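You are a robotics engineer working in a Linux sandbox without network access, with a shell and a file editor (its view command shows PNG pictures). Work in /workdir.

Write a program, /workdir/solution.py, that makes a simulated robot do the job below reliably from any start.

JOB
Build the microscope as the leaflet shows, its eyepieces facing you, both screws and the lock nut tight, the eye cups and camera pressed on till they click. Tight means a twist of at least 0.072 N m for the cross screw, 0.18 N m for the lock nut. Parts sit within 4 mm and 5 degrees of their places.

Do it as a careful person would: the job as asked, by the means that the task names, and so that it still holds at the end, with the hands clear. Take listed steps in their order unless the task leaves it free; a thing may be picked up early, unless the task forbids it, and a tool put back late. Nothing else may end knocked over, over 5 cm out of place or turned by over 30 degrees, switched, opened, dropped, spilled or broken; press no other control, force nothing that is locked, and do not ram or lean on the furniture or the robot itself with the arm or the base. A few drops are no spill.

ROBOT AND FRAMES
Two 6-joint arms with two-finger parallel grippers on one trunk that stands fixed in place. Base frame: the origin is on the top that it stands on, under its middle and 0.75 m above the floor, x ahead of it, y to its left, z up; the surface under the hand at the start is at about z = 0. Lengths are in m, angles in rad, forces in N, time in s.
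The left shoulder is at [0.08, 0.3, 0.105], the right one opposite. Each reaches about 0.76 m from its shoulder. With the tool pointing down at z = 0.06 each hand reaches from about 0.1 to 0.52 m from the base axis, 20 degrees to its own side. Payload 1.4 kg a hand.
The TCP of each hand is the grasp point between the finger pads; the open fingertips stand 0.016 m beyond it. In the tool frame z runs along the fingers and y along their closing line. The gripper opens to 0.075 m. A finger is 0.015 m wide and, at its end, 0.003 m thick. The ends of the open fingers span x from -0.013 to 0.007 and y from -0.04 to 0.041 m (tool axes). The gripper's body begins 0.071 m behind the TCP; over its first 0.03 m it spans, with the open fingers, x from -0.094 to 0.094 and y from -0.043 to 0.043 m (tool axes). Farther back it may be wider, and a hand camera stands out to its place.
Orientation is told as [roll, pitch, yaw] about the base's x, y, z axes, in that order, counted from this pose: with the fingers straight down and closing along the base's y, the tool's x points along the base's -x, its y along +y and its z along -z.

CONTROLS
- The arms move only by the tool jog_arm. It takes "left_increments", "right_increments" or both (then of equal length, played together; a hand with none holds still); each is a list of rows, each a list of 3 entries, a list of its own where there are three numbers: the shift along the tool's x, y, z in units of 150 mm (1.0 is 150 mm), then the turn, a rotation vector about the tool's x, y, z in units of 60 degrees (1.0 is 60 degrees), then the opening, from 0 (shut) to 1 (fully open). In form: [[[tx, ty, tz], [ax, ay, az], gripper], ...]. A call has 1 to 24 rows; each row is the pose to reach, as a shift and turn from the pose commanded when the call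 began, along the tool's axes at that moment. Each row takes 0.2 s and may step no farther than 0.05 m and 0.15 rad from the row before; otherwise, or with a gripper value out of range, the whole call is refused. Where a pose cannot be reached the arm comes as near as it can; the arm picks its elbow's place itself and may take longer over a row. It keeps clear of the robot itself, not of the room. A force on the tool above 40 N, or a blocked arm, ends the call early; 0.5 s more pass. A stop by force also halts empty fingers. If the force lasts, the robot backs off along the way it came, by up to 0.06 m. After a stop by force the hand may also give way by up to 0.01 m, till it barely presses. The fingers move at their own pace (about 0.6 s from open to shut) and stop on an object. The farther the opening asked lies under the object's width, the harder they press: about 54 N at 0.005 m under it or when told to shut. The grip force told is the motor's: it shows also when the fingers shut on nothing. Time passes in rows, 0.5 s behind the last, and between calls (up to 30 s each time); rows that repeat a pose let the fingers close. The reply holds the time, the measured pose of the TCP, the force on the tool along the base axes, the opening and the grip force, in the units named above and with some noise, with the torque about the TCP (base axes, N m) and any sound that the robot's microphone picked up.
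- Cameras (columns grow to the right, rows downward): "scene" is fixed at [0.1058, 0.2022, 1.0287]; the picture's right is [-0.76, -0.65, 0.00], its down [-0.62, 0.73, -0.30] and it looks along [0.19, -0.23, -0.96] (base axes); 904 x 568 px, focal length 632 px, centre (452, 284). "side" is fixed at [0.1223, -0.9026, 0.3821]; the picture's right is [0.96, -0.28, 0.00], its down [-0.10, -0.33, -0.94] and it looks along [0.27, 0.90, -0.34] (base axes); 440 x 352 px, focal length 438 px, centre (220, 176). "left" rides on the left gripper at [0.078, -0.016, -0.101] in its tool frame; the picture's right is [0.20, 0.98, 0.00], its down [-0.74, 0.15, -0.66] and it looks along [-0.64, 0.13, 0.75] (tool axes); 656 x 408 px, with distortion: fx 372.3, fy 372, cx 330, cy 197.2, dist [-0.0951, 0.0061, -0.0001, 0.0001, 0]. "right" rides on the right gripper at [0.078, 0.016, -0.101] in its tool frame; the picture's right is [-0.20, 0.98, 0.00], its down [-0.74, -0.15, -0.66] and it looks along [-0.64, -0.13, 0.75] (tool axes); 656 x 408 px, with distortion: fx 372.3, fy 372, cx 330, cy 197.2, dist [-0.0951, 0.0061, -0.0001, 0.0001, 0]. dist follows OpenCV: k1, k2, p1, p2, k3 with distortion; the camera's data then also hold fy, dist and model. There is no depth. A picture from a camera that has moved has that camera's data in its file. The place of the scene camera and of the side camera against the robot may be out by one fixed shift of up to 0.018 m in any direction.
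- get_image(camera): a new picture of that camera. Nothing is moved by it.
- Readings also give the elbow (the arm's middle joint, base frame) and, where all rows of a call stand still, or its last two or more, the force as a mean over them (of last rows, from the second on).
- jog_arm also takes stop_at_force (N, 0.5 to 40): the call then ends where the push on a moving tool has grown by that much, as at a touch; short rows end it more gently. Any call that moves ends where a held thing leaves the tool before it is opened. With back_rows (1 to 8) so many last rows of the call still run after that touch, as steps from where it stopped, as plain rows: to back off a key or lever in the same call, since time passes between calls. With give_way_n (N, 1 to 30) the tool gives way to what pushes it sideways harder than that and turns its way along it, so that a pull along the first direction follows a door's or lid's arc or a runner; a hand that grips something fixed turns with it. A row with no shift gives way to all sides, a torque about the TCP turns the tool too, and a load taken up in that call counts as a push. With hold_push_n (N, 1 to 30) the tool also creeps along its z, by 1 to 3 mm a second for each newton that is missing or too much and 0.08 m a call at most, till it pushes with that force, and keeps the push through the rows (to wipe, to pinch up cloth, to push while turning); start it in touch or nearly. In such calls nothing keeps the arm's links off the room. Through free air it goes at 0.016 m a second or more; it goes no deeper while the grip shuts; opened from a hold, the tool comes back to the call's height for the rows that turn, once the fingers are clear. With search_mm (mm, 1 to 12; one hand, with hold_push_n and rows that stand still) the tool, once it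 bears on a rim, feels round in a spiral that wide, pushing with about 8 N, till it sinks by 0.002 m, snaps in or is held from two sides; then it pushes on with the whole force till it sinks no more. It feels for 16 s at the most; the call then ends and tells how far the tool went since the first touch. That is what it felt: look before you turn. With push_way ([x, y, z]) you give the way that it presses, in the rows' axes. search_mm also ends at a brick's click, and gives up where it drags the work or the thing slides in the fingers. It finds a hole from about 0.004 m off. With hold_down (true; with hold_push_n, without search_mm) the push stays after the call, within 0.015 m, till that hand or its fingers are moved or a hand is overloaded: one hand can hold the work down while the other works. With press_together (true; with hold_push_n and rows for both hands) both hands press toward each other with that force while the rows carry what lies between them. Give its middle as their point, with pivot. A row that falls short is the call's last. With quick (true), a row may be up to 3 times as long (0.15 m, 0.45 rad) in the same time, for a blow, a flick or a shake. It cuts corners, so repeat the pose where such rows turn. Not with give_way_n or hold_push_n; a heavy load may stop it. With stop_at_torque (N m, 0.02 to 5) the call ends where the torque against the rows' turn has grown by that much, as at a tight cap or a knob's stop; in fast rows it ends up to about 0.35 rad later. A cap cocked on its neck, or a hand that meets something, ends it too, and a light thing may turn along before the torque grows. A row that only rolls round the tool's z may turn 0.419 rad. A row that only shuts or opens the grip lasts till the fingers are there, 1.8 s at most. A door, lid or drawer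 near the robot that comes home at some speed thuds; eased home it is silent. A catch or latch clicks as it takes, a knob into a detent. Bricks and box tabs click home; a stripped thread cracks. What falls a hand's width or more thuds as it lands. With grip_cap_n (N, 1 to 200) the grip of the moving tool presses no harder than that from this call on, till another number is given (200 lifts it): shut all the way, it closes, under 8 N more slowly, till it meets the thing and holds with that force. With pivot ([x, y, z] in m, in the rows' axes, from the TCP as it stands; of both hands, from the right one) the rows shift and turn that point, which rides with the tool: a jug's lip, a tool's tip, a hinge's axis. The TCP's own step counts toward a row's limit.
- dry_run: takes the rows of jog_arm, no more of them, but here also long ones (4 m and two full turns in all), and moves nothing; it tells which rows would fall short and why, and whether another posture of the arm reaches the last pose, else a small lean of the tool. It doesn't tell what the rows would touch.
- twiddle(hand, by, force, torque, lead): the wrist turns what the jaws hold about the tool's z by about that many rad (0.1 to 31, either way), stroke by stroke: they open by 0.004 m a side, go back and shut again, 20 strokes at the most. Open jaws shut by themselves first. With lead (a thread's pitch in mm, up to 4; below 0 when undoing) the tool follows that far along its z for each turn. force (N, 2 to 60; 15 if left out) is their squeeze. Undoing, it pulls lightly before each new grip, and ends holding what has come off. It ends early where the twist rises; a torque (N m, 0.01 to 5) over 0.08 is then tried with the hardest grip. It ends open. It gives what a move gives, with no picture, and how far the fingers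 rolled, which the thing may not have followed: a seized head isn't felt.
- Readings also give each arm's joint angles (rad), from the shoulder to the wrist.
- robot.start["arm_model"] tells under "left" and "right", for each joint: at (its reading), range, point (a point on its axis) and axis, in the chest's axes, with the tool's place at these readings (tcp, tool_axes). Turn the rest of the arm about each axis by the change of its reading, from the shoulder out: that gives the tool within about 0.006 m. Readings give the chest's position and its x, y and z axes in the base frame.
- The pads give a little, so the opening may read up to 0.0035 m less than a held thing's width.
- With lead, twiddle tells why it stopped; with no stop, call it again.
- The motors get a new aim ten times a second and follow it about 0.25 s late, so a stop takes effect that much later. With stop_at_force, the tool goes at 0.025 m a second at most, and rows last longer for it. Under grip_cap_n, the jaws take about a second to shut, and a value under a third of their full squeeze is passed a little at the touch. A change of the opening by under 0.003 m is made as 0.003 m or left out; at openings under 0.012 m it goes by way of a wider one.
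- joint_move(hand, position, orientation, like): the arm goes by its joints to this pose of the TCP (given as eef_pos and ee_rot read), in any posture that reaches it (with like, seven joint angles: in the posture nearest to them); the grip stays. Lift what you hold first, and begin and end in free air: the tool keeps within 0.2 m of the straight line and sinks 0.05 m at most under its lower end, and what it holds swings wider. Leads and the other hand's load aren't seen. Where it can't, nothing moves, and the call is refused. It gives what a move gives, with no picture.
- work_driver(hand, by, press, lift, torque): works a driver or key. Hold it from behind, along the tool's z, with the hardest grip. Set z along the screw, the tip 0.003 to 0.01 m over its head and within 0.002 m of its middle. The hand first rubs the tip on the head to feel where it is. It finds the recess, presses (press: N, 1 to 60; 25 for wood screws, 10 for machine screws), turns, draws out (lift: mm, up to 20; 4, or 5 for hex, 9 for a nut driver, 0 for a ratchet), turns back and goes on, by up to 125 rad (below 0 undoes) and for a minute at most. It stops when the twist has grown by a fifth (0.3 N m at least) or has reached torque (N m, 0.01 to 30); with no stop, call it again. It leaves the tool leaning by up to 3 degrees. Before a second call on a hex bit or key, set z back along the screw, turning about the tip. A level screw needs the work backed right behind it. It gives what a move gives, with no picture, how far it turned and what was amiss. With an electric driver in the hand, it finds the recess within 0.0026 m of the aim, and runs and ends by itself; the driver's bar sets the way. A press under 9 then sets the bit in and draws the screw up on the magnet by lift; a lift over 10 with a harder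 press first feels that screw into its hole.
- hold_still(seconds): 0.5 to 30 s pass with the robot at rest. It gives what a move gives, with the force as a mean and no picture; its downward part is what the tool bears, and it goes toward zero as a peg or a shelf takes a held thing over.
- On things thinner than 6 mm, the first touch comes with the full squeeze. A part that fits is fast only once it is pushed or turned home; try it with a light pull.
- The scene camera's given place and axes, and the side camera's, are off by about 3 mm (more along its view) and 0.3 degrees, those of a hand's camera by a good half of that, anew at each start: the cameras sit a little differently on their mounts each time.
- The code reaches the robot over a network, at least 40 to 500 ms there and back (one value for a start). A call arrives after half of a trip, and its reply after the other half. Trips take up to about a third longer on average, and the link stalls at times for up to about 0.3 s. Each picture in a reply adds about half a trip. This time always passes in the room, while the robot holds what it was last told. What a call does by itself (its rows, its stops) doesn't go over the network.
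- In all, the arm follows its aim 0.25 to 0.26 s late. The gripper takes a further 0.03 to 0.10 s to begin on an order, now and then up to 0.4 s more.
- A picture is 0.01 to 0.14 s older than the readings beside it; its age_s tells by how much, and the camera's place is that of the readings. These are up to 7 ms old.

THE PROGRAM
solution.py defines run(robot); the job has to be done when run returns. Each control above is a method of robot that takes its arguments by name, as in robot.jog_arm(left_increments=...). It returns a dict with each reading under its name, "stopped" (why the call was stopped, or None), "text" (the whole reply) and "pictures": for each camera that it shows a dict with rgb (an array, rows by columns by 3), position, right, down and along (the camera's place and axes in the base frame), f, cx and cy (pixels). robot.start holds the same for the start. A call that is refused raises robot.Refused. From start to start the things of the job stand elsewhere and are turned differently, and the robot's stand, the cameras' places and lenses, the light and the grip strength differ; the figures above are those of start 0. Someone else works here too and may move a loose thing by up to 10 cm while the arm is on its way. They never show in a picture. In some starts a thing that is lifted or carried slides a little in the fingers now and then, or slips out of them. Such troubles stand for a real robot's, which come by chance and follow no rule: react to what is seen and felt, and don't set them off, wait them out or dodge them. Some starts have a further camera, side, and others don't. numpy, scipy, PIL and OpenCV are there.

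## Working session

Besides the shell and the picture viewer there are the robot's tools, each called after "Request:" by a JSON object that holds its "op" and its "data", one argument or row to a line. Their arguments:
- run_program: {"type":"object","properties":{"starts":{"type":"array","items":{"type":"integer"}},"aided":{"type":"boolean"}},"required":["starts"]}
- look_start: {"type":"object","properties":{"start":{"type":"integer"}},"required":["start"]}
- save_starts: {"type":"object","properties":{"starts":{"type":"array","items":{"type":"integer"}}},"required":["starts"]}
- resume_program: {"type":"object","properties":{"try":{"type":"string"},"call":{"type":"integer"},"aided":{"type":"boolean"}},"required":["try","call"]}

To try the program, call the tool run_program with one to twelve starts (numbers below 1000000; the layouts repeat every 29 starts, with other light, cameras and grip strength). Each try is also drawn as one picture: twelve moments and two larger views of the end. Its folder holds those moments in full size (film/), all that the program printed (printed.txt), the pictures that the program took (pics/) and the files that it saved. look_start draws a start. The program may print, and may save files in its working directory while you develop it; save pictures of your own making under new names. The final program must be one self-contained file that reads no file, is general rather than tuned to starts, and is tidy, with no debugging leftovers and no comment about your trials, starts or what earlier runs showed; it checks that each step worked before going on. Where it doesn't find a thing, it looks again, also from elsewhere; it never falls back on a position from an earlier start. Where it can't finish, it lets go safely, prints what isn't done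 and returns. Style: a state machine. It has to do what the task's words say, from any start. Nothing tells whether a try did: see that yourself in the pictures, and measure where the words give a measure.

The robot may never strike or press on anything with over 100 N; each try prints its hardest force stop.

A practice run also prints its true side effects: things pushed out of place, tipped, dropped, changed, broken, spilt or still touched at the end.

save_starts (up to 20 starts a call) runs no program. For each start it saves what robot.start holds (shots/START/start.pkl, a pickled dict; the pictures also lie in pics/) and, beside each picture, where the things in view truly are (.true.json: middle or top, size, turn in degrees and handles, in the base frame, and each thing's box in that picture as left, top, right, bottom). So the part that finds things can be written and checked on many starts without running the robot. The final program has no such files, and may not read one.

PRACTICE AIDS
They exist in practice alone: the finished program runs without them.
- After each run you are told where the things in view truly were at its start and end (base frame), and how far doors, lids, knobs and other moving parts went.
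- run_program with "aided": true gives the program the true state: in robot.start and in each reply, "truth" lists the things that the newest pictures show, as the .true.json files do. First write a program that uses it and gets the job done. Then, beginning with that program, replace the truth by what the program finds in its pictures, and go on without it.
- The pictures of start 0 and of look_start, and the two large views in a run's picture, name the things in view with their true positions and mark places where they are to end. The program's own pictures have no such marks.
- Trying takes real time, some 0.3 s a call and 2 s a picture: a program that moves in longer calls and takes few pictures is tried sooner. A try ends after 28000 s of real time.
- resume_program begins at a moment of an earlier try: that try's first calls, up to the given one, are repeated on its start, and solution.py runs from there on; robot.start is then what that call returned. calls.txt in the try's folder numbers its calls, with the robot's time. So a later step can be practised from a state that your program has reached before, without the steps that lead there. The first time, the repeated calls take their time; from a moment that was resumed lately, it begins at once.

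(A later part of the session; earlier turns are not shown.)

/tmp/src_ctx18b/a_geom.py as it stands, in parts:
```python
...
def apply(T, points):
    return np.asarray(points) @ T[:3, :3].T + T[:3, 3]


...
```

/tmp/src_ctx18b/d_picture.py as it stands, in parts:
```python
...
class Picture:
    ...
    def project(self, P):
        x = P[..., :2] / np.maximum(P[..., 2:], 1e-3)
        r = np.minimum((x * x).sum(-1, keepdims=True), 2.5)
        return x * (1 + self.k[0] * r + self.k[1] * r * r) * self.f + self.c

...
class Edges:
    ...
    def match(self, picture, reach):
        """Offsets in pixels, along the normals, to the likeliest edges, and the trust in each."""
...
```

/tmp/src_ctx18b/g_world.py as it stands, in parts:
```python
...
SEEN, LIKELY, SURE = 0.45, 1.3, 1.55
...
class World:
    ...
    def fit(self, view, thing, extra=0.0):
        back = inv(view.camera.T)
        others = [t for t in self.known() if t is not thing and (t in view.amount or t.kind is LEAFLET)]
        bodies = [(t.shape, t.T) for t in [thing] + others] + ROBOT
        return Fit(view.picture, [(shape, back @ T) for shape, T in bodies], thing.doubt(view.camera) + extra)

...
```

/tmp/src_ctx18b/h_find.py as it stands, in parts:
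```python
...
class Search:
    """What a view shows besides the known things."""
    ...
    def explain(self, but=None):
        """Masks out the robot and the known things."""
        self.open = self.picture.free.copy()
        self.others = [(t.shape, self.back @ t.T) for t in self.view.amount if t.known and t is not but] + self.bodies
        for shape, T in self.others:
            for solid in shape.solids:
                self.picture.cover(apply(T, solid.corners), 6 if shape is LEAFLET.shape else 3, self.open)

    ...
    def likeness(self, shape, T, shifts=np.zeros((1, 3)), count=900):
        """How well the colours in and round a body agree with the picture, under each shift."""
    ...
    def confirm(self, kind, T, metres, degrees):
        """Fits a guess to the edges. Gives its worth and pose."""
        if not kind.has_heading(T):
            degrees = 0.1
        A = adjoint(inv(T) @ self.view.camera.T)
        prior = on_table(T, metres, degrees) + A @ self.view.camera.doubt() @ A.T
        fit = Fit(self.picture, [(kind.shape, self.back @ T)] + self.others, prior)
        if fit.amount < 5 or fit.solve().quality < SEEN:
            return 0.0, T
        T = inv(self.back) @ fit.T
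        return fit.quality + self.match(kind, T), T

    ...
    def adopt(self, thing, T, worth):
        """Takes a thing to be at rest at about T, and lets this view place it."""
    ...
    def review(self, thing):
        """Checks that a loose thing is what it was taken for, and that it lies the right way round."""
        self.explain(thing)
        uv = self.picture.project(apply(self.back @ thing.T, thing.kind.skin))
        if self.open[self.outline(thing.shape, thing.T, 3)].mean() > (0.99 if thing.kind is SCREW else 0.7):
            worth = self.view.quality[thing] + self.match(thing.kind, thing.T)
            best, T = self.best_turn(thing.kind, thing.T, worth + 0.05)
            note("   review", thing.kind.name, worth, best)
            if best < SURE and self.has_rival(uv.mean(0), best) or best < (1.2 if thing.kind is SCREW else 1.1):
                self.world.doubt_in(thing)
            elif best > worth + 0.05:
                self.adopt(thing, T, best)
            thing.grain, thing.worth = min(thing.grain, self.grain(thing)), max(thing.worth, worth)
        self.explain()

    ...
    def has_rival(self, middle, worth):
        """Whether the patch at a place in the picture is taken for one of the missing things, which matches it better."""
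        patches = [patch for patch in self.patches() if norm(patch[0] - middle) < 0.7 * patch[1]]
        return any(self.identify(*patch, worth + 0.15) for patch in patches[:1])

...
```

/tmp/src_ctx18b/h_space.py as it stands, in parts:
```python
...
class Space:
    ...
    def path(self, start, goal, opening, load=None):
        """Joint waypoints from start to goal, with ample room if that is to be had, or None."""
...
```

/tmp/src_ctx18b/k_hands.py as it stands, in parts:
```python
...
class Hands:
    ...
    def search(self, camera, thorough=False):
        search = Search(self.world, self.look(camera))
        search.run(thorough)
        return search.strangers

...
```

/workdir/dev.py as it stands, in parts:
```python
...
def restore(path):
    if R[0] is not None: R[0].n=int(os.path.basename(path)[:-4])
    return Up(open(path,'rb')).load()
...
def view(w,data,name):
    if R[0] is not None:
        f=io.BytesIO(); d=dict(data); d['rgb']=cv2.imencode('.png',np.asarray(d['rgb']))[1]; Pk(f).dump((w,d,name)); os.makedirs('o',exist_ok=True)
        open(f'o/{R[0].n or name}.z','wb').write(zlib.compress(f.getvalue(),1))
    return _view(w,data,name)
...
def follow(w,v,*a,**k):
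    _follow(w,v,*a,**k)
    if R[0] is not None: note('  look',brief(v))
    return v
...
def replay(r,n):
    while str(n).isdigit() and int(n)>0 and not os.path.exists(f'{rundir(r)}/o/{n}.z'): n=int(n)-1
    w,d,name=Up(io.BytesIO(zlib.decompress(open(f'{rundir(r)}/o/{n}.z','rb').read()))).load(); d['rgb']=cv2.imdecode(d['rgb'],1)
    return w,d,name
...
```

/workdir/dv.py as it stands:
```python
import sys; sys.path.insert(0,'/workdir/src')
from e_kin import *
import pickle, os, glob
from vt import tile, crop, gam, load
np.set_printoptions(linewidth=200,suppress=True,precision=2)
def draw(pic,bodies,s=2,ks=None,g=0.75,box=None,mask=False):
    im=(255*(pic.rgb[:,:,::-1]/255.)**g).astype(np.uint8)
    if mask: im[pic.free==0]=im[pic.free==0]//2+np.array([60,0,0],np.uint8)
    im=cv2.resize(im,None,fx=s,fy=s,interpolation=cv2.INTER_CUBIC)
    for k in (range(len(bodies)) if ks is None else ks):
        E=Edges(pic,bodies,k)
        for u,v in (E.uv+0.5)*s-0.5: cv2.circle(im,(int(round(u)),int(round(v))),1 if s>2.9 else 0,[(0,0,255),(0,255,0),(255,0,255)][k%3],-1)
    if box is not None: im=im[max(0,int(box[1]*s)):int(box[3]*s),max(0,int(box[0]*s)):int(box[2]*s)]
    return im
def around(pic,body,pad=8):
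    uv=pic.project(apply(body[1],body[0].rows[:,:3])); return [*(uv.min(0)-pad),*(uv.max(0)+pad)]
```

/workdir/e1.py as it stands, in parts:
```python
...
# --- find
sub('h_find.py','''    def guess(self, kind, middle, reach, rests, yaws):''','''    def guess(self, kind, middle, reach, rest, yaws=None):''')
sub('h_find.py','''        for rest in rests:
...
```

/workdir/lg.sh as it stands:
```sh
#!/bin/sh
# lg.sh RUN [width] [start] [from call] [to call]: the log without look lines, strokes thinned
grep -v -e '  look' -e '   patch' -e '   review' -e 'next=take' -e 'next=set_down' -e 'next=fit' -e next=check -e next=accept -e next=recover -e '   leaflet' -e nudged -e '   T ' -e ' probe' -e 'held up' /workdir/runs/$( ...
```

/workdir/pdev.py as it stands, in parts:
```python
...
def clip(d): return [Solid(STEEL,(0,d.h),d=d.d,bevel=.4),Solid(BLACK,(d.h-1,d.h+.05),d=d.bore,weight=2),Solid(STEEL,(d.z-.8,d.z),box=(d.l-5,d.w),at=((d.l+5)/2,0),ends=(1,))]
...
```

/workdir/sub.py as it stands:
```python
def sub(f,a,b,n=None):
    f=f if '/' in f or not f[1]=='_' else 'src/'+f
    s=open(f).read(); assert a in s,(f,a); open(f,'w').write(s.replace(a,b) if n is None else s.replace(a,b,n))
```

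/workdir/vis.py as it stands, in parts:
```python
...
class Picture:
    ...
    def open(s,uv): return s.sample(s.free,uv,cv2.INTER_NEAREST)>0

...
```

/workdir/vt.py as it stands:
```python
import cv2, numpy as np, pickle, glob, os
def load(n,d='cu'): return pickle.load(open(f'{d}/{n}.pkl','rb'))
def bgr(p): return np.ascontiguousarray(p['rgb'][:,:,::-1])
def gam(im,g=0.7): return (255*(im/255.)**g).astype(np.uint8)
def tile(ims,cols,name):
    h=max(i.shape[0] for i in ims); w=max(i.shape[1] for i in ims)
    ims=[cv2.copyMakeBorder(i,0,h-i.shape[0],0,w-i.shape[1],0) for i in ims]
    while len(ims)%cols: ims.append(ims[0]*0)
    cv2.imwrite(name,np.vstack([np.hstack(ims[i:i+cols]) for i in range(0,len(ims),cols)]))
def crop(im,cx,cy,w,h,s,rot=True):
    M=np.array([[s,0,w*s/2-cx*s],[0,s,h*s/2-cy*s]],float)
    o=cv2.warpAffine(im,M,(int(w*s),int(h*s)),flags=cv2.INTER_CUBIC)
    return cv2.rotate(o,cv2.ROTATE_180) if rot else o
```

View /workdir/v/a.png

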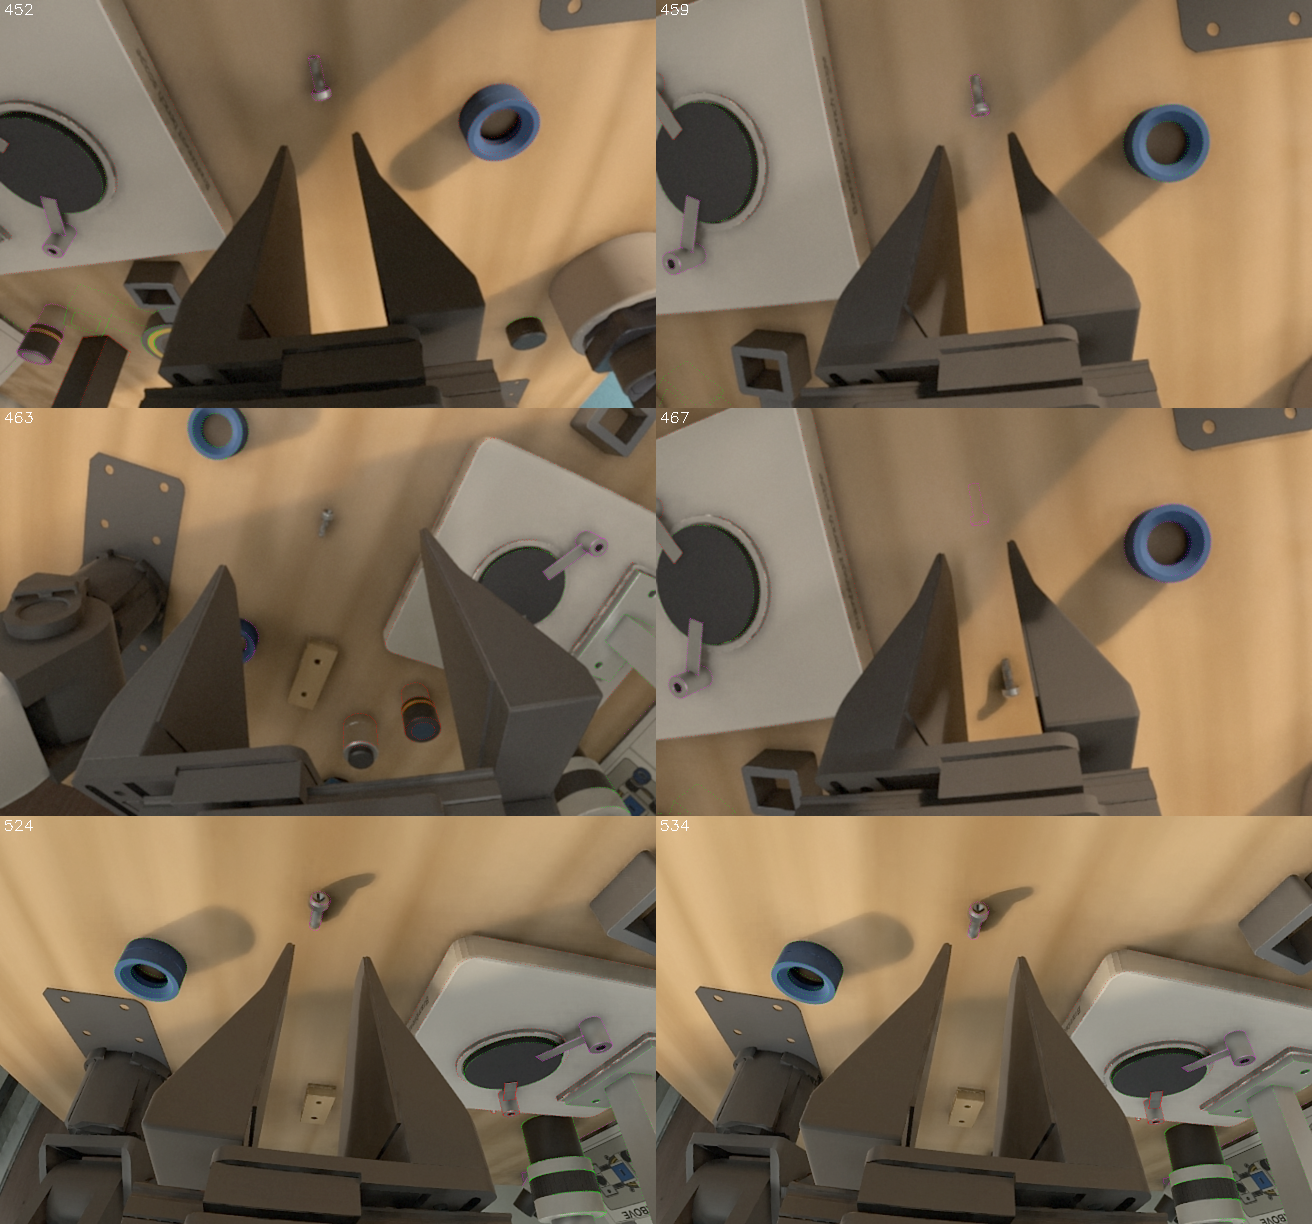

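```bash
cd /workdir && grep -E "review screw" runs/083_start1039/log.txt | tr -s ' ' | tr '\n' ';'; echo; grep -h -B1 "TROUBLE the screw is not in its place" runs/0[78]*/log.txt | grep review | tr -s ' ' | tr '\n' ';' | cut -c1-1500; cat > t103.py <<'E'
from dev import *
from vt import tile
ims=[]
for n in (459,524,534,553):
    w,d,name=replay('83_1039',n); v=w.follow(w.view(d,name)); S=Search(w,v)
    t=[t for t in v.quality if t.kind is SCREW][0]; S.explain(t)
    print(n,t.worth,v.quality[t],S.likeness(t.shape,t.T),S.match(SCREW,t.T))
    u,vv=v.picture.project(apply(S.back@t.T,t.shape.centre)).astype(int)
    sl=np.s_[max(vv-70,0):max(vv-70,0)+140,u-80:u+80]
    im=np.clip(v.picture.image,0,255).astype(np.uint8)[sl]; m=np.repeat((S.wood*200).astype(np.uint8)[...,None],3,2)[sl]
    ims+= [cv2.resize(x,None,fx=2,fy=2) for x in (im,m)]
tile(ims,4,'v/a.png')
E
python3 t103.py
```

```text
248 review screw 1.767 1.817;434 review screw 1.698 1.754;459 review screw -0.1462 0;467 review screw -0.8326 0;524 review screw 0.4088 0.4588;534 review screw 0.4029 0.4529;544 review screw 0.3786 0.4286;553 review screw 0.1032 0.1532;562 review screw 0.3102 0.3602;571 review screw 0.1414 0.1914;580 review screw 0.3812 0.4312;590 review screw 0.3037 0.3537;600 review screw 0.3954 0.4454;609 review screw 0.05502 0.105;
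394 review screw 0.2831 0.3331;512 review screw -0.8383 0;396 review screw -0.8571 0;542 review screw -0.8538 0;436 review screw -0.7772 0;498 review screw -0.8039 0;459 review screw -0.1462 0;467 review screw -0.8326 0;1141 review screw -0.4388 0;1161 review screw -0.2365 0;1279 review screw -0.1049 0.301;1409 review screw -0.1283 0.382;1598 review screw 0.4209 0.4709;2033 review screw 0.005265 0.09954;
  nudged screw 0.5332 0.7142 [0.1 -1.0 0.4|-0.1 -0.0 0.0]
459 1.7535646968905931 0.7142041668502099 [0.32] -0.8603985308152818
524 1.6162649677253875 0.8968924017173955 [0.27] -0.488057989153108
534 1.6248529852727382 0.8971209240776168 [0.32] -0.49424686192468614
553 1.570555586546155 0.6943541107795256 [0.62] -0.591201879357381
```

View /workdir/v/a.png

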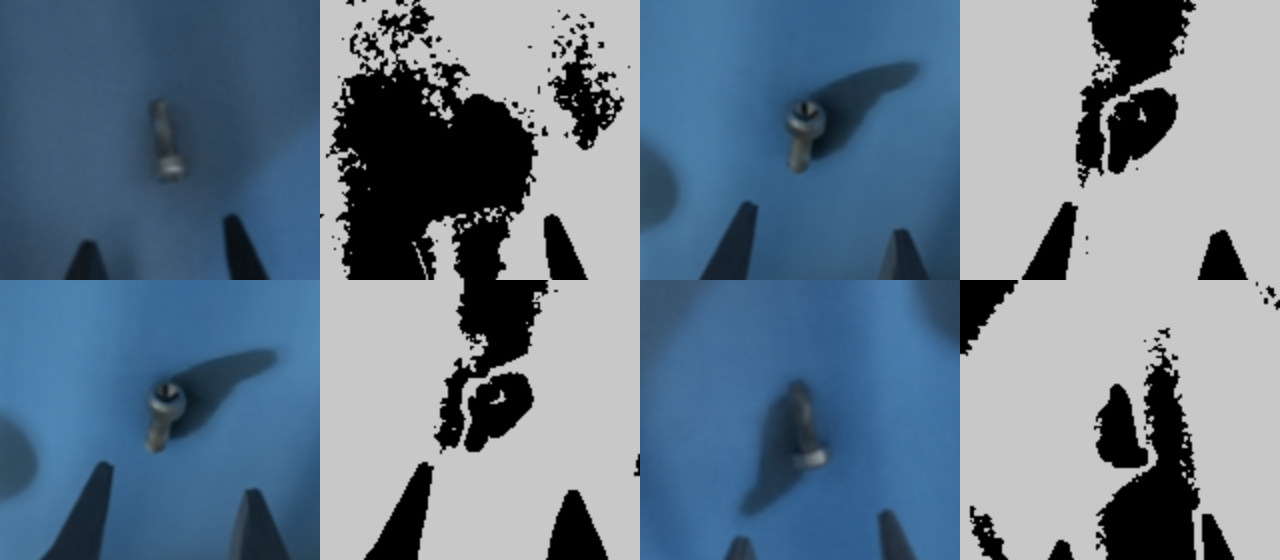

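```bash
cd /workdir && python3 - <<'E'
from sub import sub
sub('h_find.py','''            return 0.0, T
        T = inv(self.back) @ fit.T''','''            return -1.0, T
        T = inv(self.back) @ fit.T''')
sub('h_find.py','''        """Checks that a loose thing is what it was taken for, and that it lies the right way round."""
''','''        """Checks that a loose thing is what it was taken for, and that it lies the right way round.

        Sheen and shadow may spoil the colours round it, so its edges suffice if it has matched well before."""
''')
sub('h_find.py','''            if best < SURE and self.has_rival(uv.mean(0), best) or best < (1.2 if thing.kind is SCREW else 1.1):
''','''            proven = self.view.quality[thing] > max(0.6, 2.15 - thing.worth) and self.view.amount[thing] > 20
            if best < SURE and self.has_rival(uv.mean(0), best) or best < (1.2 if thing.kind is SCREW else 1.1) and not proven:
''')
sub('h_find.py','''            elif best > worth + 0.05:
                self.adopt(thing, T, best)''','''            elif best > max(worth + 0.05, 1.1):
                self.adopt(thing, T, best)''')
E
./lg.sh 83 170 1042 255 1150 | grep -v -e '^[0-9]* *hover' -e "sought stage" | head -130
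```

```text
268 seen [0.6 2.9 2.0|0.6 0.3 -0.2] [-12.7 0.2 9.8] 1.35
269 wiggled
270 seen [0.7 2.1 -1.1|-0.5 0.2 0.1] [2.4 -0.1 -1.3] 1.35
287 seen [-1.0 -0.1 -1.0|-0.4 -0.4 0.1] [-17.7 -2.2 25.8] 1.35
288 wiggled
289 seen [-4.2 3.7 2.5|0.1 -0.1 1.3] [-13.1 -2.1 25.3] 1.35
296    ! stopped in row 6 (right hand): the force on the tool passed its limit at 45 N (the readings are from after the stop)
297 seen [-0.6 0.6 4.5|0.1 0.3 1.0] [0.8 -0.3 7] 1.35
298 wiggled
299 seen [-0.3 -2.7 1.0|-1.2 0.4 1.3] [-5 -2.7 10] 1.35
313    ! stopped in row 1 (right hand): the force on the tool passed its limit at 47 N (the readings are from after the stop)
315 TROUBLE the column does not go in
318 load column [-1.8 0.7 -2.9|-0.5 5.3 -0.8]
320 put column [0.3 1.3 6.6|0.3 -0.7 0.4]
321 TROUBLE the column does not come down on the table
323 load column [-1.9 0.6 -2.8|-0.3 5.2 -0.8]
325 put column [0.2 -0.2 3.9|-1.0 -0.2 -0.2]
326    ! right hand out of reach, approached as far as the arm can: row 1 (row 1: the arm can't take that pose from this posture; short by 0.0 m and 0.07 rad)
329 == column next=plan t=535 cpu=92
329 == column next=stage t=535 cpu=92
329 == column next=fetch t=535 cpu=93
329 errand column column False r c0.6 l64 w24 h29 z82 r c0.7 l64 w24 h30 z82 [0.47 -0.095]
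347 grip column 0.0238 [0.7 0.7 0.1|-0.2 0.3 -0.3]
350 load column [-0.8 0.1 -0.1|-0.0 -0.3 0.1]
352 put column [0.8 -0.2 -0.0|-0.7 -0.1 -0.4]
356 == column next=plan t=578 cpu=96
356 == column next=stage t=578 cpu=96
356 == column next=fetch t=578 cpu=96
356 errand column column True r c0.6 l57 w24 h29 z82 r c3.2 l57 w24 h-2 z82 b2.6 [0.44 -0.27]
373 grip column 0.0238 [-1.4 -0.9 1.4|0.1 -0.4 0.1]
376 load column 0.8084 [1.4 0.1 -1.5|0.0 0.5 -0.0]
388 seen [0.3 2.7 1.1|0.4 -0.5 -0.2] [-7 -0.4 9.4] 1.35
389 wiggled
390 seen [1.3 6.4 1.6|0.8 -1.1 -0.6] [-0.7 0.6 2.3] 1.35
408 seen [-3.1 8.4 4.2|2.7 0.7 -0.4] [-5.1 -0.8 7.2] 1.35
409 wiggled
410 seen [-2.8 10.3 4.0|3.0 0.8 -0.6] [3.9 -0.8 -1.1] 1.35
427 seen [-1.1 8.5 4.8|2.2 0.8 0.2] [-0.4 -0.8 3.3] 1.35
428 wiggled
429 seen [-1.5 10.2 4.5|2.5 1.2 -0.1] [2.8 -0.5 1.4] 1.35
446 seen [-3.7 8.7 5.0|1.7 0.7 -0.4] [-1.7 -0.6 4.6] 1.35
447 wiggled
448 seen [-3.6 9.3 5.0|1.8 1.0 -0.6] [0.9 -0.8 0.8] 1.35
465 seen [-2.0 9.5 5.0|2.1 0.7 -0.2] [-4.3 -1 7.5] 1.35
466 wiggled
467 seen [-1.3 11.4 5.2|2.2 1.2 -0.7] [-2.8 0.5 5.2] 1.35
484 seen [-2.1 9.5 5.9|2.3 0.8 -0.1] [-0.3 -1.2 6] 1.35
485 wiggled
486 seen [-2.0 10.4 5.7|2.3 1.2 -0.6] [1.7 -1.1 2.1] 1.35
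487    ! the right tool went since the first touch: [0.0, -0.0004, -0.001]
488 seen [-0.1 15.7 5.2|6.5 0.3 -1.6] [-4.8 -2.6 7.9] 1.35
512 TROUBLE the column does not go in
514 load column [0.0 -0.0 -0.1|0.1 0.1 -0.1]
518 put column [-2.2 8.4 1.6|2.4 -1.3 1.4]
522 == column next=plan t=778 cpu=105
522 == column next=stage t=778 cpu=105
522 == column next=fetch t=778 cpu=106
522 errand column column True r c1.3 l20 w24 h32 z120 r c2.3 l20 w24 h-2 z120 b1.0 [0.44 -0.27]
536 grip column 0.0238 [3.0 -1.0 0.5|-0.2 0.2 -0.0]
539 load column 0.7992 [-2.9 0.0 -0.6|0.1 -0.3 -0.1]
555 seen [-0.1 0.1 -3.0|0.2 -0.1 0.1] [4 -0.3 5.4] 1.35
557 seen [-0.1 0.2 -3.2|0.4 -0.1 0.1] [3 0.8 5.2] 2.5
561 result 0.7359 100.9 [-0.3 -0.6 1.4|-0.6 0.1 0.3] [0.7 2.2 0.7|1.0 0.3 1.0]
564 result 0.7897 314.7 [-0.4 -0.9 0.8|-0.7 0.1 -0.2] [0.2 0.4 0.2|0.2 0.1 0.2]
564 == left screw next=plan t=831 cpu=108
564 == left screw next=fetch t=831 cpu=108
564 swing 32 32
564 errand left screw screw False r c0.5 l83.5 w9 h102 z15 r c0.6 l83.5 w9 h-44 z15 [0.37 -0.397]
575 grip screw 0.0078 [-0.7 0.2 -0.6|-0.2 -0.2 0.1]
578 load screw [0.5 -0.1 0.6|0.1 0.1 -0.0]
580 put screw [0.5 1.1 0.2|-0.3 -0.5 -0.5]
584 == left screw next=plan t=867 cpu=114
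584 == left screw next=fetch t=867 cpu=114
584 swing 32 32
584 errand left screw screw True r c0.9 l39 w9 h61 z25 r c2.4 l39 w9 h-62^ z25 b1.5 [0.441 -0.238]
598 grip screw 0.0076 [0.5 -0.2 0.6|0.0 0.4 -0.1]
602 load screw 0 [-0.5 0.0 -0.6|-0.0 -0.4 0.0]
615 seen [2.5 0.0 0.3|-0.1 -1.2 0.5] [-2.1 0.6 4.5] 12.25
616 wiggled
617 seen [5.4 1.0 0.3|0.0 -1.5 0.4] [1.7 2.6 2.3] 12.25
618    ! the right tool went since the first touch: [-0.0009, 0.0017, -0.0021]
619 seen [5.6 1.1 -0.7|0.0 -7.3 0.8] [-0.4 -1.5 7.8] 12.25
638 seen [-0.9 0.5 -0.4|0.4 -0.2 0.3] [-3 2 9.5] 12.25
639 wiggled
640 seen [2.9 1.1 -0.2|0.4 -1.1 0.2] [1 1.5 6.9] 12.25
641    ! the right tool went since the first touch: [-0.0011, 0.0019, -0.0019]
642 seen [1.7 1.4 -1.7|1.0 -3.3 1.0] [1.3 1 8.6] 12.25
670 seen [0.6 -0.1 -1.3|-0.0 -1.2 -0.2] [0.7 0 3.4] 12.25
671 wiggled
672 seen [2.6 0.5 -1.3|0.2 -1.6 -0.2] [2.7 1.6 2.1] 12.25
673    ! the right tool went since the first touch: [0.0068, -0.0008, -0.0059]
674 seen [8.6 6.2 -6.6|0.0 -6.8 0.3] [-1.2 3.8 9.1] 12.25
693 seen [-0.6 0.5 -5.0|0.1 -0.3 0.5] [-0.1 0.5 2] 12.25
695 seen [1.0 0.7 -5.1|0.3 -0.7 0.3] [-0.4 -0.1 2.8] 10
699 result 0.8483 10.35 [-0.8 -0.9 4.7|0.2 -0.3 0.0] [0.7 0.8 1.5|2.0 2.0 0.1]
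699 == left screw next=turn t=1051 cpu=126
712   stroke 5 0.0078 [-5.4 -4.3 -0.4] [-0.04 -0.02 0.05] [0.2 1.3 1.5|0.1 -0.5 -0.1]
717   missed False [-2.36 -0.615 0.32] None
730   missed False [-0.0694 -2.12 0.651] None
745   missed False [-0.313 -0.908 1.4] None
756   missed False [0.124 -0.653 -0.244] None
768   missed False [-1.33 -0.773 1.91] None
788 TROUBLE the fingers shut on nothing where the left screw should be
788 == left screw next=plan t=1204 cpu=139
788 == left screw next=fetch t=1204 cpu=139
788 swing 32 32
788 errand left screw screw False r c0.5 l83.5 w9 h13 z15 r c0.7 l83.5 w9 h-44 z15 [0.4 -0.402]
798 grip screw 0.0078 [-0.5 0.4 0.8|-0.2 0.3 -0.3]
802 load screw [0.3 0.0 -0.9|-0.0 -0.3 0.0]
803 put screw [0.5 -1.0 -0.5|-0.2 0.0 -0.1]
807 == left screw next=plan t=1240 cpu=146
807 == left screw next=verify t=1240 cpu=146
811 == left screw next=plan t=1250 cpu=147
811 == left screw next=fetch t=1250 cpu=147
811 swing 32 32
811 errand left screw screw True r c1.4 l39 w9 h61 z25 r c2.5 l39 w9 h-62^ z25 b1.6 [0.442 -0.238]
829 grip screw 0.0076 [-1.1 -0.7 -0.1|-0.3 0.1 0.2]
833 load screw 0 [1.1 0.0 0.1|0.0 -0.1 -0.0]
841 seen [-0.6 -0.1 -5.6|0.2 0.1 -0.0] [-0.2 -0.8 0.9] 12.25
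843 seen [0.2 -0.3 -6.4|0.1 -1.1 0.2] [-1.2 -1.6 2] 10
847 result 0.8633 10.5 [-0.4 -0.1 4.9|-0.0 -0.2 -0.0] [0.7 0.8 1.4|2.0 2.0 0.1]
847 == left screw next=turn t=1309 cpu=155
873   stroke 4.426 0.0076 [-5.3 -2.9 0.2] [0.03 -0.02 0.09] [0.0 -0.7 -0.3|0.2 0.3 -0.0]
903   stroke 3.35 0.0076 [-5.5 -3.8 -0.6] [-0.02 0.05 0.01] [-0.8 -0.7 0.2|0.2 -0.0 0.1]
933   stroke 2.273 0.0076 [-6.2 -5 -1.7] [0.05 -0.1 0.05] [-1.4 -0.6 -0.3|0.4 -0.0 -0.0]
975   stroke 1.197 0.0076 [-5.1 -3.4 -0.6] [-0.07 -0.02 0.05] [-1.1 -0.8 0.2|-0.2 -0.1 -0.2]
1005   stroke 0.1204 0.0076 [-6.7 -4.6 -0.2] [-0.01 -0.07 0.16] [-1.9 -0.7 -0.2|-0.0 -0.1 -0.5]
1007    ! stopped in row 4 (right hand): the torque grew by the amount asked
1009    ! stopped in row 4 (right hand): the torque grew by the amount asked
1014 result 0.9123 7.035 [0.0 -0.0 -0.3|0.0 -0.0 0.0] [0.1 0.1 0.4|0.1 0.1 0.1]
```

```bash
cd /workdir && ./lg.sh 83 150 1042 170 256 | head -30;  ./lg.sh 83 150 1042 1020 2500 | grep -v -e "==" | head -70
```

```text
180 grip column 0.0238 [0.2 -0.3 0.2|-0.0 -0.0 -0.2]
183 load column [-0.4 -0.0 -0.0|-0.1 -0.1 0.2]
185 put column [-1.7 0.7 -0.3|0.1 0.2 0.2]
189 == column next=plan t=337 cpu=54
189 == column next=stage t=337 cpu=54
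189 == column next=fetch t=337 cpu=54
189 errand column column True r c0.8 l64 w24 h-0 z52 r c2.5 l64 w24 h-2 z52 b1.0 [0.44 -0.27]
206 grip column 0.0238 [0.8 0.2 0.7|0.0 -0.3 -0.0]
210 load column 0.8142 [-1.1 0.2 -0.6|-0.2 -0.3 -0.1]
226 hover [-0.2 1.2 6.2|0.1 -0.3 -0.1] [0.5 0.3 0.2|0.1 0.1 0.2] [-2 0.9 0.2]
228 seen [-0.7 5.9 0.4|1.4 -0.3 0.3] [2 -0.1 1.2] 1.35
229 wiggled
230 seen [-0.1 7.9 0.8|1.7 -0.2 0.3] [2 -0.7 -0.5] 1.35
244 hover [0.0 0.0 5.8|0.2 0.2 0.2] [0.3 0.3 0.2|0.1 0.1 0.2] [2.7 0.3 -2.4]
246 seen [0.1 4.2 1.2|1.2 0.3 -0.3] [-0.6 0.3 0.5] 1.35
247 wiggled
248 seen [1.5 4.2 0.7|1.0 0.1 -0.0] [3 0.8 -2] 1.35
1024   firm True 0.0076 [-5.5 -4.9 1.6] [0.02 -0.06 0.11] [-2.0 -0.7 0.6|-0.2 -0.7 -0.4]
1027   firm True 0.0076 [-6 -3.7 0] [-0.11 -0.1 0.12] [-2.1 -0.7 0.6|-0.2 -0.6 -0.5]
1029 swing 32 32
1029 errand right screw screw False r c1.0 l70 w9 h-179^ z28 r c0.9 l70 w9 h120^ z28 [0.245 -0.137]
1048 grip screw 0 [1.9 0.2 -1.6|0.1 0.0 0.3]
1051 TROUBLE the screw is not in its place
1073 swing 32 32
1073 errand right screw focus arm False r c0.4 l10 w66 h100 z31 r c0.3 l10 w66 h60 z31 [0.174 -0.0709]
1082 grip focus arm 0.0658 [0.1 0.7 0.8|-0.1 0.0 0.0]
1084    ! stopped in row 4 (right hand): the held thing left the tool
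1084 TROUBLE the focus arm is not in its place
1136 swing 32 32
1136 errand right screw screw True r c0.7 l45 w9 h102 z23 r c2.3 l45 w9 h58^ z23 b1.3 [0.439 -0.302]
1141 TROUBLE the screw is not in its place
1157 swing 32 32
1157 errand right screw screw False l c0.7 l83.5 w9 h-68 z14 l c0.8 l83.5 w9 h59 z14 [0.168 -0.0603]
1161 TROUBLE the screw is not in its place
1274 swing 32 32
1274 errand right screw screw True r c0.7 l45 w9 h86 z23 r c2.3 l45 w9 h58^ z23 b1.3 [0.439 -0.302]
1279 TROUBLE the screw is not in its place
1404 swing 32 32
1404 errand right screw screw True r c0.7 l39 w9 h61 z25 r c2.3 l39 w9 h58^ z25 b1.5 [0.439 -0.302]
1409 TROUBLE the screw is not in its place
1498 swing 32 32
1498 errand right screw screw False r c2.8 l0 w19 h-3 z11 r c2.7 l0 w19 h-37 z11 [0.403 -0.415]
1511 grip screw 0 [-0.7 -1.0 1.3|0.0 0.1 0.2]
1514 TROUBLE the screw is not in its place
1596 swing 32 32
1596 errand right screw screw True r c0.7 l45 w9 h-1 z23 r c2.3 l45 w9 h58^ z23 b1.3 [0.439 -0.302]
1598 TROUBLE the screw is not in its place
1927 swing 32 32
1927 errand right screw screw False r c2.9 l57 w19 h-53 z11 r c2.9 l57 w19 h106 z11 [0.403 -0.415]
1941 grip screw 0.0283 [-0.1 0.6 0.2|-0.4 0.1 0.1]
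1944 TROUBLE the screw is not in its place
2027 swing 32 32
2027 errand right screw screw True r c0.7 l45 w9 h74 z23 r c2.3 l45 w9 h58^ z23 b1.3 [0.439 -0.302]
2033 TROUBLE the screw is not in its place
2166 swing 32 32
2166 errand right screw screw False r c0.6 l83.5 w9 h-91 z15 r c0.6 l83.5 w9 h-41 z15 [0.435 -0.113]
2169 TROUBLE the screw is not in its place
```

```bash
cd /workdir && python3 ov.py 83_1042 250 265 268 287 386 406 -s 1 | cut -c1-200
```

```text
250 base:70/0.84 colum:144/0.78 barre:56/0.81 head:56/0.82 clip:29/0.93
265 base:72/0.85 colum:143/0.82 barre:74/0.78 head:62/0.81 clip:58/0.90
268 colum:143/0.58 base:45/0.29 barre:78/0.74 clip:65/0.89 head:63/0.82
  nudged column 0.6402 0.8107 [0.5 0.9 -0.1|-0.6 -0.2 -2.5]
  nudged zoom barrel 0.4074 0.6418 [5.4 -7.0 -0.8|0.2 -0.0 -0.1]
287 base:58/0.52 colum:113/0.81 barre:68/0.64 clip:69/0.22 head:42/0.89 clip:39/0.47 disc:21/0.26
386 head:60/0.75 barre:40/0.75 colum:26/0.83 base:8/0.66
406 head:58/0.81 barre:31/0.63 colum:28/0.74
```

View /workdir/v/a.png

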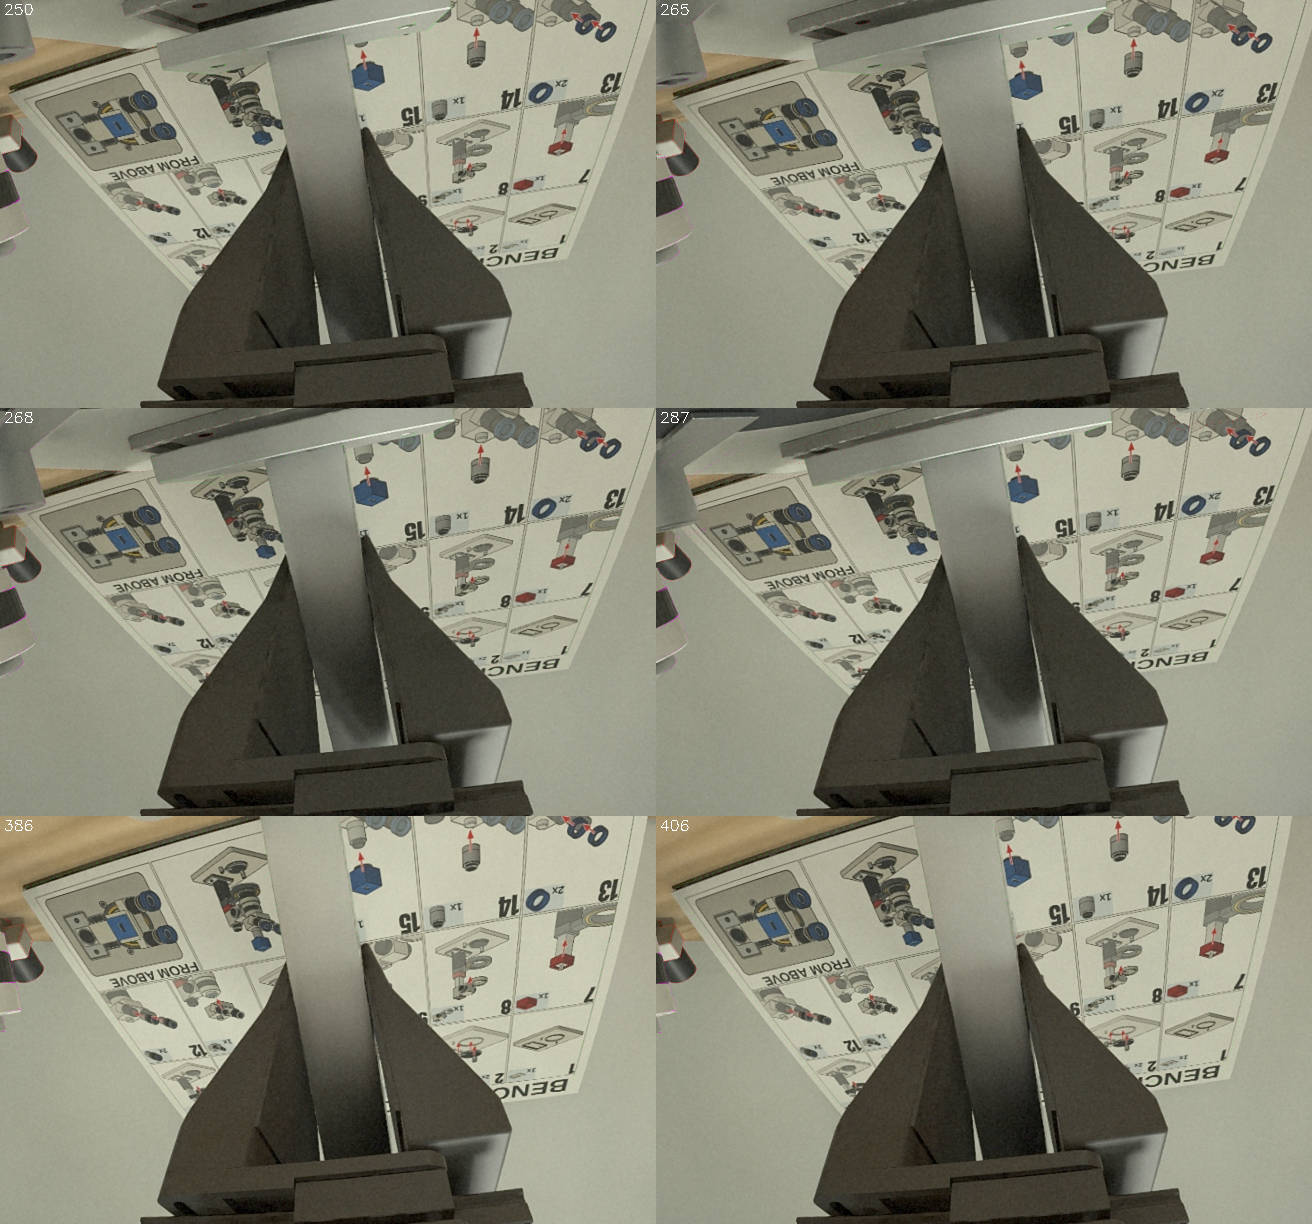

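```bash
cd /workdir && python3 - <<'E'
import glob,re,collections
S=collections.defaultdict(list)
for f in sorted(glob.glob('runs/0[678]*_start*/log.txt')):
    if int(f[5:8])<68: continue
    cur=None
    for l in open(f):
        m=re.search(r'errand column column True .* ([rl]) c([\d.]+) l([\d.]+) w(\d+) h(\S+) z(\d+) b([\d.]+)',l)
        if m: cur=[m.groups(),0,f[5:18]]
        elif cur and ' hover ' in l: cur[1]+=1
        elif cur and ('TROUBLE' in l or 'next=check' in l):
            g=cur[0]
            if cur[1]: S[g[2],int(g[5])//10*10,g[0]].append('%d%s/b%s'%(cur[1],'!' if 'TROUBLE' in l else '',g[6]))
            cur=None
for k in sorted(S,key=lambda k:(float(k[0]),k[1])): print(k,' '.join(S[k]))
E
cat > t104.py <<'E'
from dev import *
import glob
np.set_printoptions(precision=3,suppress=True)
for n in sorted(int(os.path.basename(f)[:-4]) for f in glob.glob('runs/083_start1042/ck/*.pkl')):
    if n<560 and n>60 or n>1300: continue
    job=restore('runs/083_start1042/ck/%d.pkl'%n); w=job.world
    print(n,job.state and job.state.__name__,[(t.known,t.parent is not None,apply(t.T,t.shape.centre),round(t.worth,2)) for t in w.things if t.kind is SCREW])
E
python3 t104.py | sed 's/array//g;s/np.float64//g' | awk '{k=$0; sub(/^[0-9]+ [a-z_]+ /,"",k); if(k!=p) print; p=k}'
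```

```text
('20', 120, 'r') 1/b1.0 1/b1.0
('27', 80, 'r') 1/b0.4 1/b0.4 2/b0.4 1/b0.4 2/b0.4 2/b0.4 1/b0.4 1/b0.4 1/b0.4 1/b0.4 1/b0.4 2/b0.4 1/b0.4 1/b0.4 5!/b0.4 1/b0.4 1/b0.4 1/b0.4 2/b0.4 1/b0.4 1/b0.4 1/b0.4 2/b0.4 1/b0.4 1/b0.4 1/b0.4 1/b0.4
('33', 80, 'r') 2/b0.4 1/b0.4 1/b0.4 1/b0.4
('39', 80, 'r') 2/b0.5 1/b0.4 1/b0.5 1/b0.4 1/b0.4 1/b0.5 1/b0.4 2/b0.5 1/b0.4 2/b0.5 4/b0.4 1/b0.5 1/b0.4
('45', 80, 'r') 1/b0.4
('51', 50, 'r') 1/b0.4 1/b0.5 1/b0.3 1/b0.5 1/b0.4 1/b0.4 1/b0.3 1/b0.5 1/b0.3 1/b0.4
('57', 80, 'r') 1/b0.5 1/b1.7 1/b1.7 1/b2.6 7!/b2.6
('64', 50, 'r') 1!/b1.0 1/b1.0 1/b1.0 6!/b1.0
('64', 80, 'r') 7!/b0.7
31 take [(True, False, ([ 0.244, -0.328,  0.004]), (1.81)), (np.True_, False, ([ 0.284, -0.549,  0.004]), (1.68))]
43 fit [(True, False, ([ 0.245, -0.328,  0.004]), (1.81)), (np.True_, False, ([ 0.284, -0.549,  0.004]), (1.68))]
56 check [(True, False, ([ 0.244, -0.328,  0.004]), (1.81)), (np.True_, False, ([ 0.284, -0.549,  0.004]), (1.68))]
560 check [(True, False, ([ 0.243, -0.326,  0.004]), (1.81)), (np.True_, False, ([ 0.282, -0.548,  0.004]), (1.68))]
576 set_down [(True, False, ([ 0.243, -0.326,  0.004]), (1.81)), (np.True_, True, ([ 0.282, -0.548,  0.018]), (1.72))]
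584 take [(True, False, ([ 0.243, -0.326,  0.004]), (1.81)), (np.True_, False, ([ 0.366, -0.405,  0.004]), (1.72))]
599 fit [(np.True_, False, ([ 0.243, -0.326,  0.004]), (1.81)), (np.True_, True, ([ 0.367, -0.404,  0.018]), (1.84))]
698 check [(np.True_, False, ([ 0.243, -0.326,  0.004]), (1.81)), (True, True, ([ 0.443, -0.239,  0.025]), (1.84))]
699 turn [(np.True_, False, ([ 0.243, -0.326,  0.004]), (1.81)), (True, True, ([ 0.442, -0.238,  0.025]), (1.84))]
788 take [(np.True_, False, ([ 0.243, -0.326,  0.004]), (1.81)), (True, False, ([ 0.304, -0.082,  0.004]), (1.4))]
799 set_down [(np.True_, True, ([ 0.243, -0.325,  0.019]), (1.81)), (np.True_, False, ([ 0.304, -0.082,  0.004]), (1.4))]
807 verify [(True, False, ([ 0.395, -0.409,  0.004]), (1.81)), (np.True_, False, ([ 0.304, -0.082,  0.004]), (1.4))]
830 fit [(True, True, ([ 0.396, -0.409,  0.02 ]), (1.81)), (np.True_, False, ([ 0.304, -0.082,  0.004]), (1.4))]
846 check [(True, True, ([ 0.442, -0.238,  0.025]), (1.81)), (np.True_, False, ([ 0.304, -0.082,  0.004]), (1.4))]
847 turn [(True, True, ([ 0.442, -0.237,  0.025]), (1.81)), (np.True_, False, ([ 0.304, -0.082,  0.004]), (1.4))]
1029 take [(True, True, ([ 0.442, -0.238,  0.02 ]), (1.81)), (np.True_, False, ([ 0.304, -0.082,  0.004]), (1.4))]
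1051 recover [(True, True, ([ 0.442, -0.238,  0.02 ]), (1.81)), (np.True_, False, ([ 0.305, -0.079,  0.004]), (1.4))]
1073 take [(True, True, ([ 0.442, -0.238,  0.02 ]), (1.81)), (True, False, ([ 0.301, -0.083,  0.004]), (1.42))]
1089 fetch [(True, True, ([ 0.442, -0.238,  0.02 ]), (1.81)), (False, False, ([ 0.301, -0.088,  0.004]), (1.42))]
1136 take [(True, True, ([ 0.442, -0.238,  0.02 ]), (1.81)), (True, False, ([0.233, 0.205, 0.004]), (1.4))]
1141 recover [(True, True, ([ 0.442, -0.238,  0.02 ]), (1.81)), (False, False, ([0.233, 0.205, 0.004]), (1.4))]
1157 take [(True, True, ([ 0.442, -0.238,  0.02 ]), (1.81)), (True, False, ([0.235, 0.204, 0.004]), (1.34))]
1161 recover [(True, True, ([ 0.442, -0.238,  0.02 ]), (1.81)), (False, False, ([0.235, 0.199, 0.004]), (1.34))]
1274 take [(True, True, ([ 0.442, -0.238,  0.02 ]), (1.81)), (True, False, ([0.304, 0.204, 0.004]), (1.32))]
1279 recover [(True, True, ([ 0.442, -0.238,  0.02 ]), (1.81)), (False, False, ([0.304, 0.204, 0.004]), (1.32))]
```

```bash
cd /workdir && python3 ov.py 83_1042 699 709 720 771 788 1040 -s 1 | cut -c1-200
```

```text
699 base:131/0.85 disc:123/0.52 clip:90/0.86 colum:85/0.88 clip:55/0.89 screw:10/0.85
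709 base:184/0.71 colum:107/0.57 clip:93/0.77 eyepi:79/0.84 disc:66/0.85 clip:58/0.83 barre:55/0.98 tube:53/0.82 eyepi:48/0.93 cup:32/0.87 screw:14/0.66 head:12/0.83
720 base:194/0.73 clip:93/0.74 colum:86/0.54 disc:78/0.87 eyepi:77/0.81 clip:56/0.88 tube:52/0.80 eyepi:47/0.94 cup:34/0.91 barre:25/0.98 camer:17/0.83 screw:14/0.57 head:11/0.80 block:8/0.89
771 base:175/0.73 colum:104/0.63 clip:94/0.83 eyepi:79/0.81 disc:67/0.85 clip:58/0.85 tube:53/0.84 barre:52/0.98 eyepi:48/0.95 cup:38/0.86 screw:14/0.62 head:12/0.82
788 lamp:575/0.71 arm:195/0.79 space:117/0.70 space:115/0.83 nut:60/0.90 base:18/0.67 cup:51/0.94
1040 base:222/0.78 lamp:365/0.76 arm:210/0.83 space:165/0.69 colum:128/0.84 clip:79/0.88 disc:56/0.31 screw:7/0.87
```

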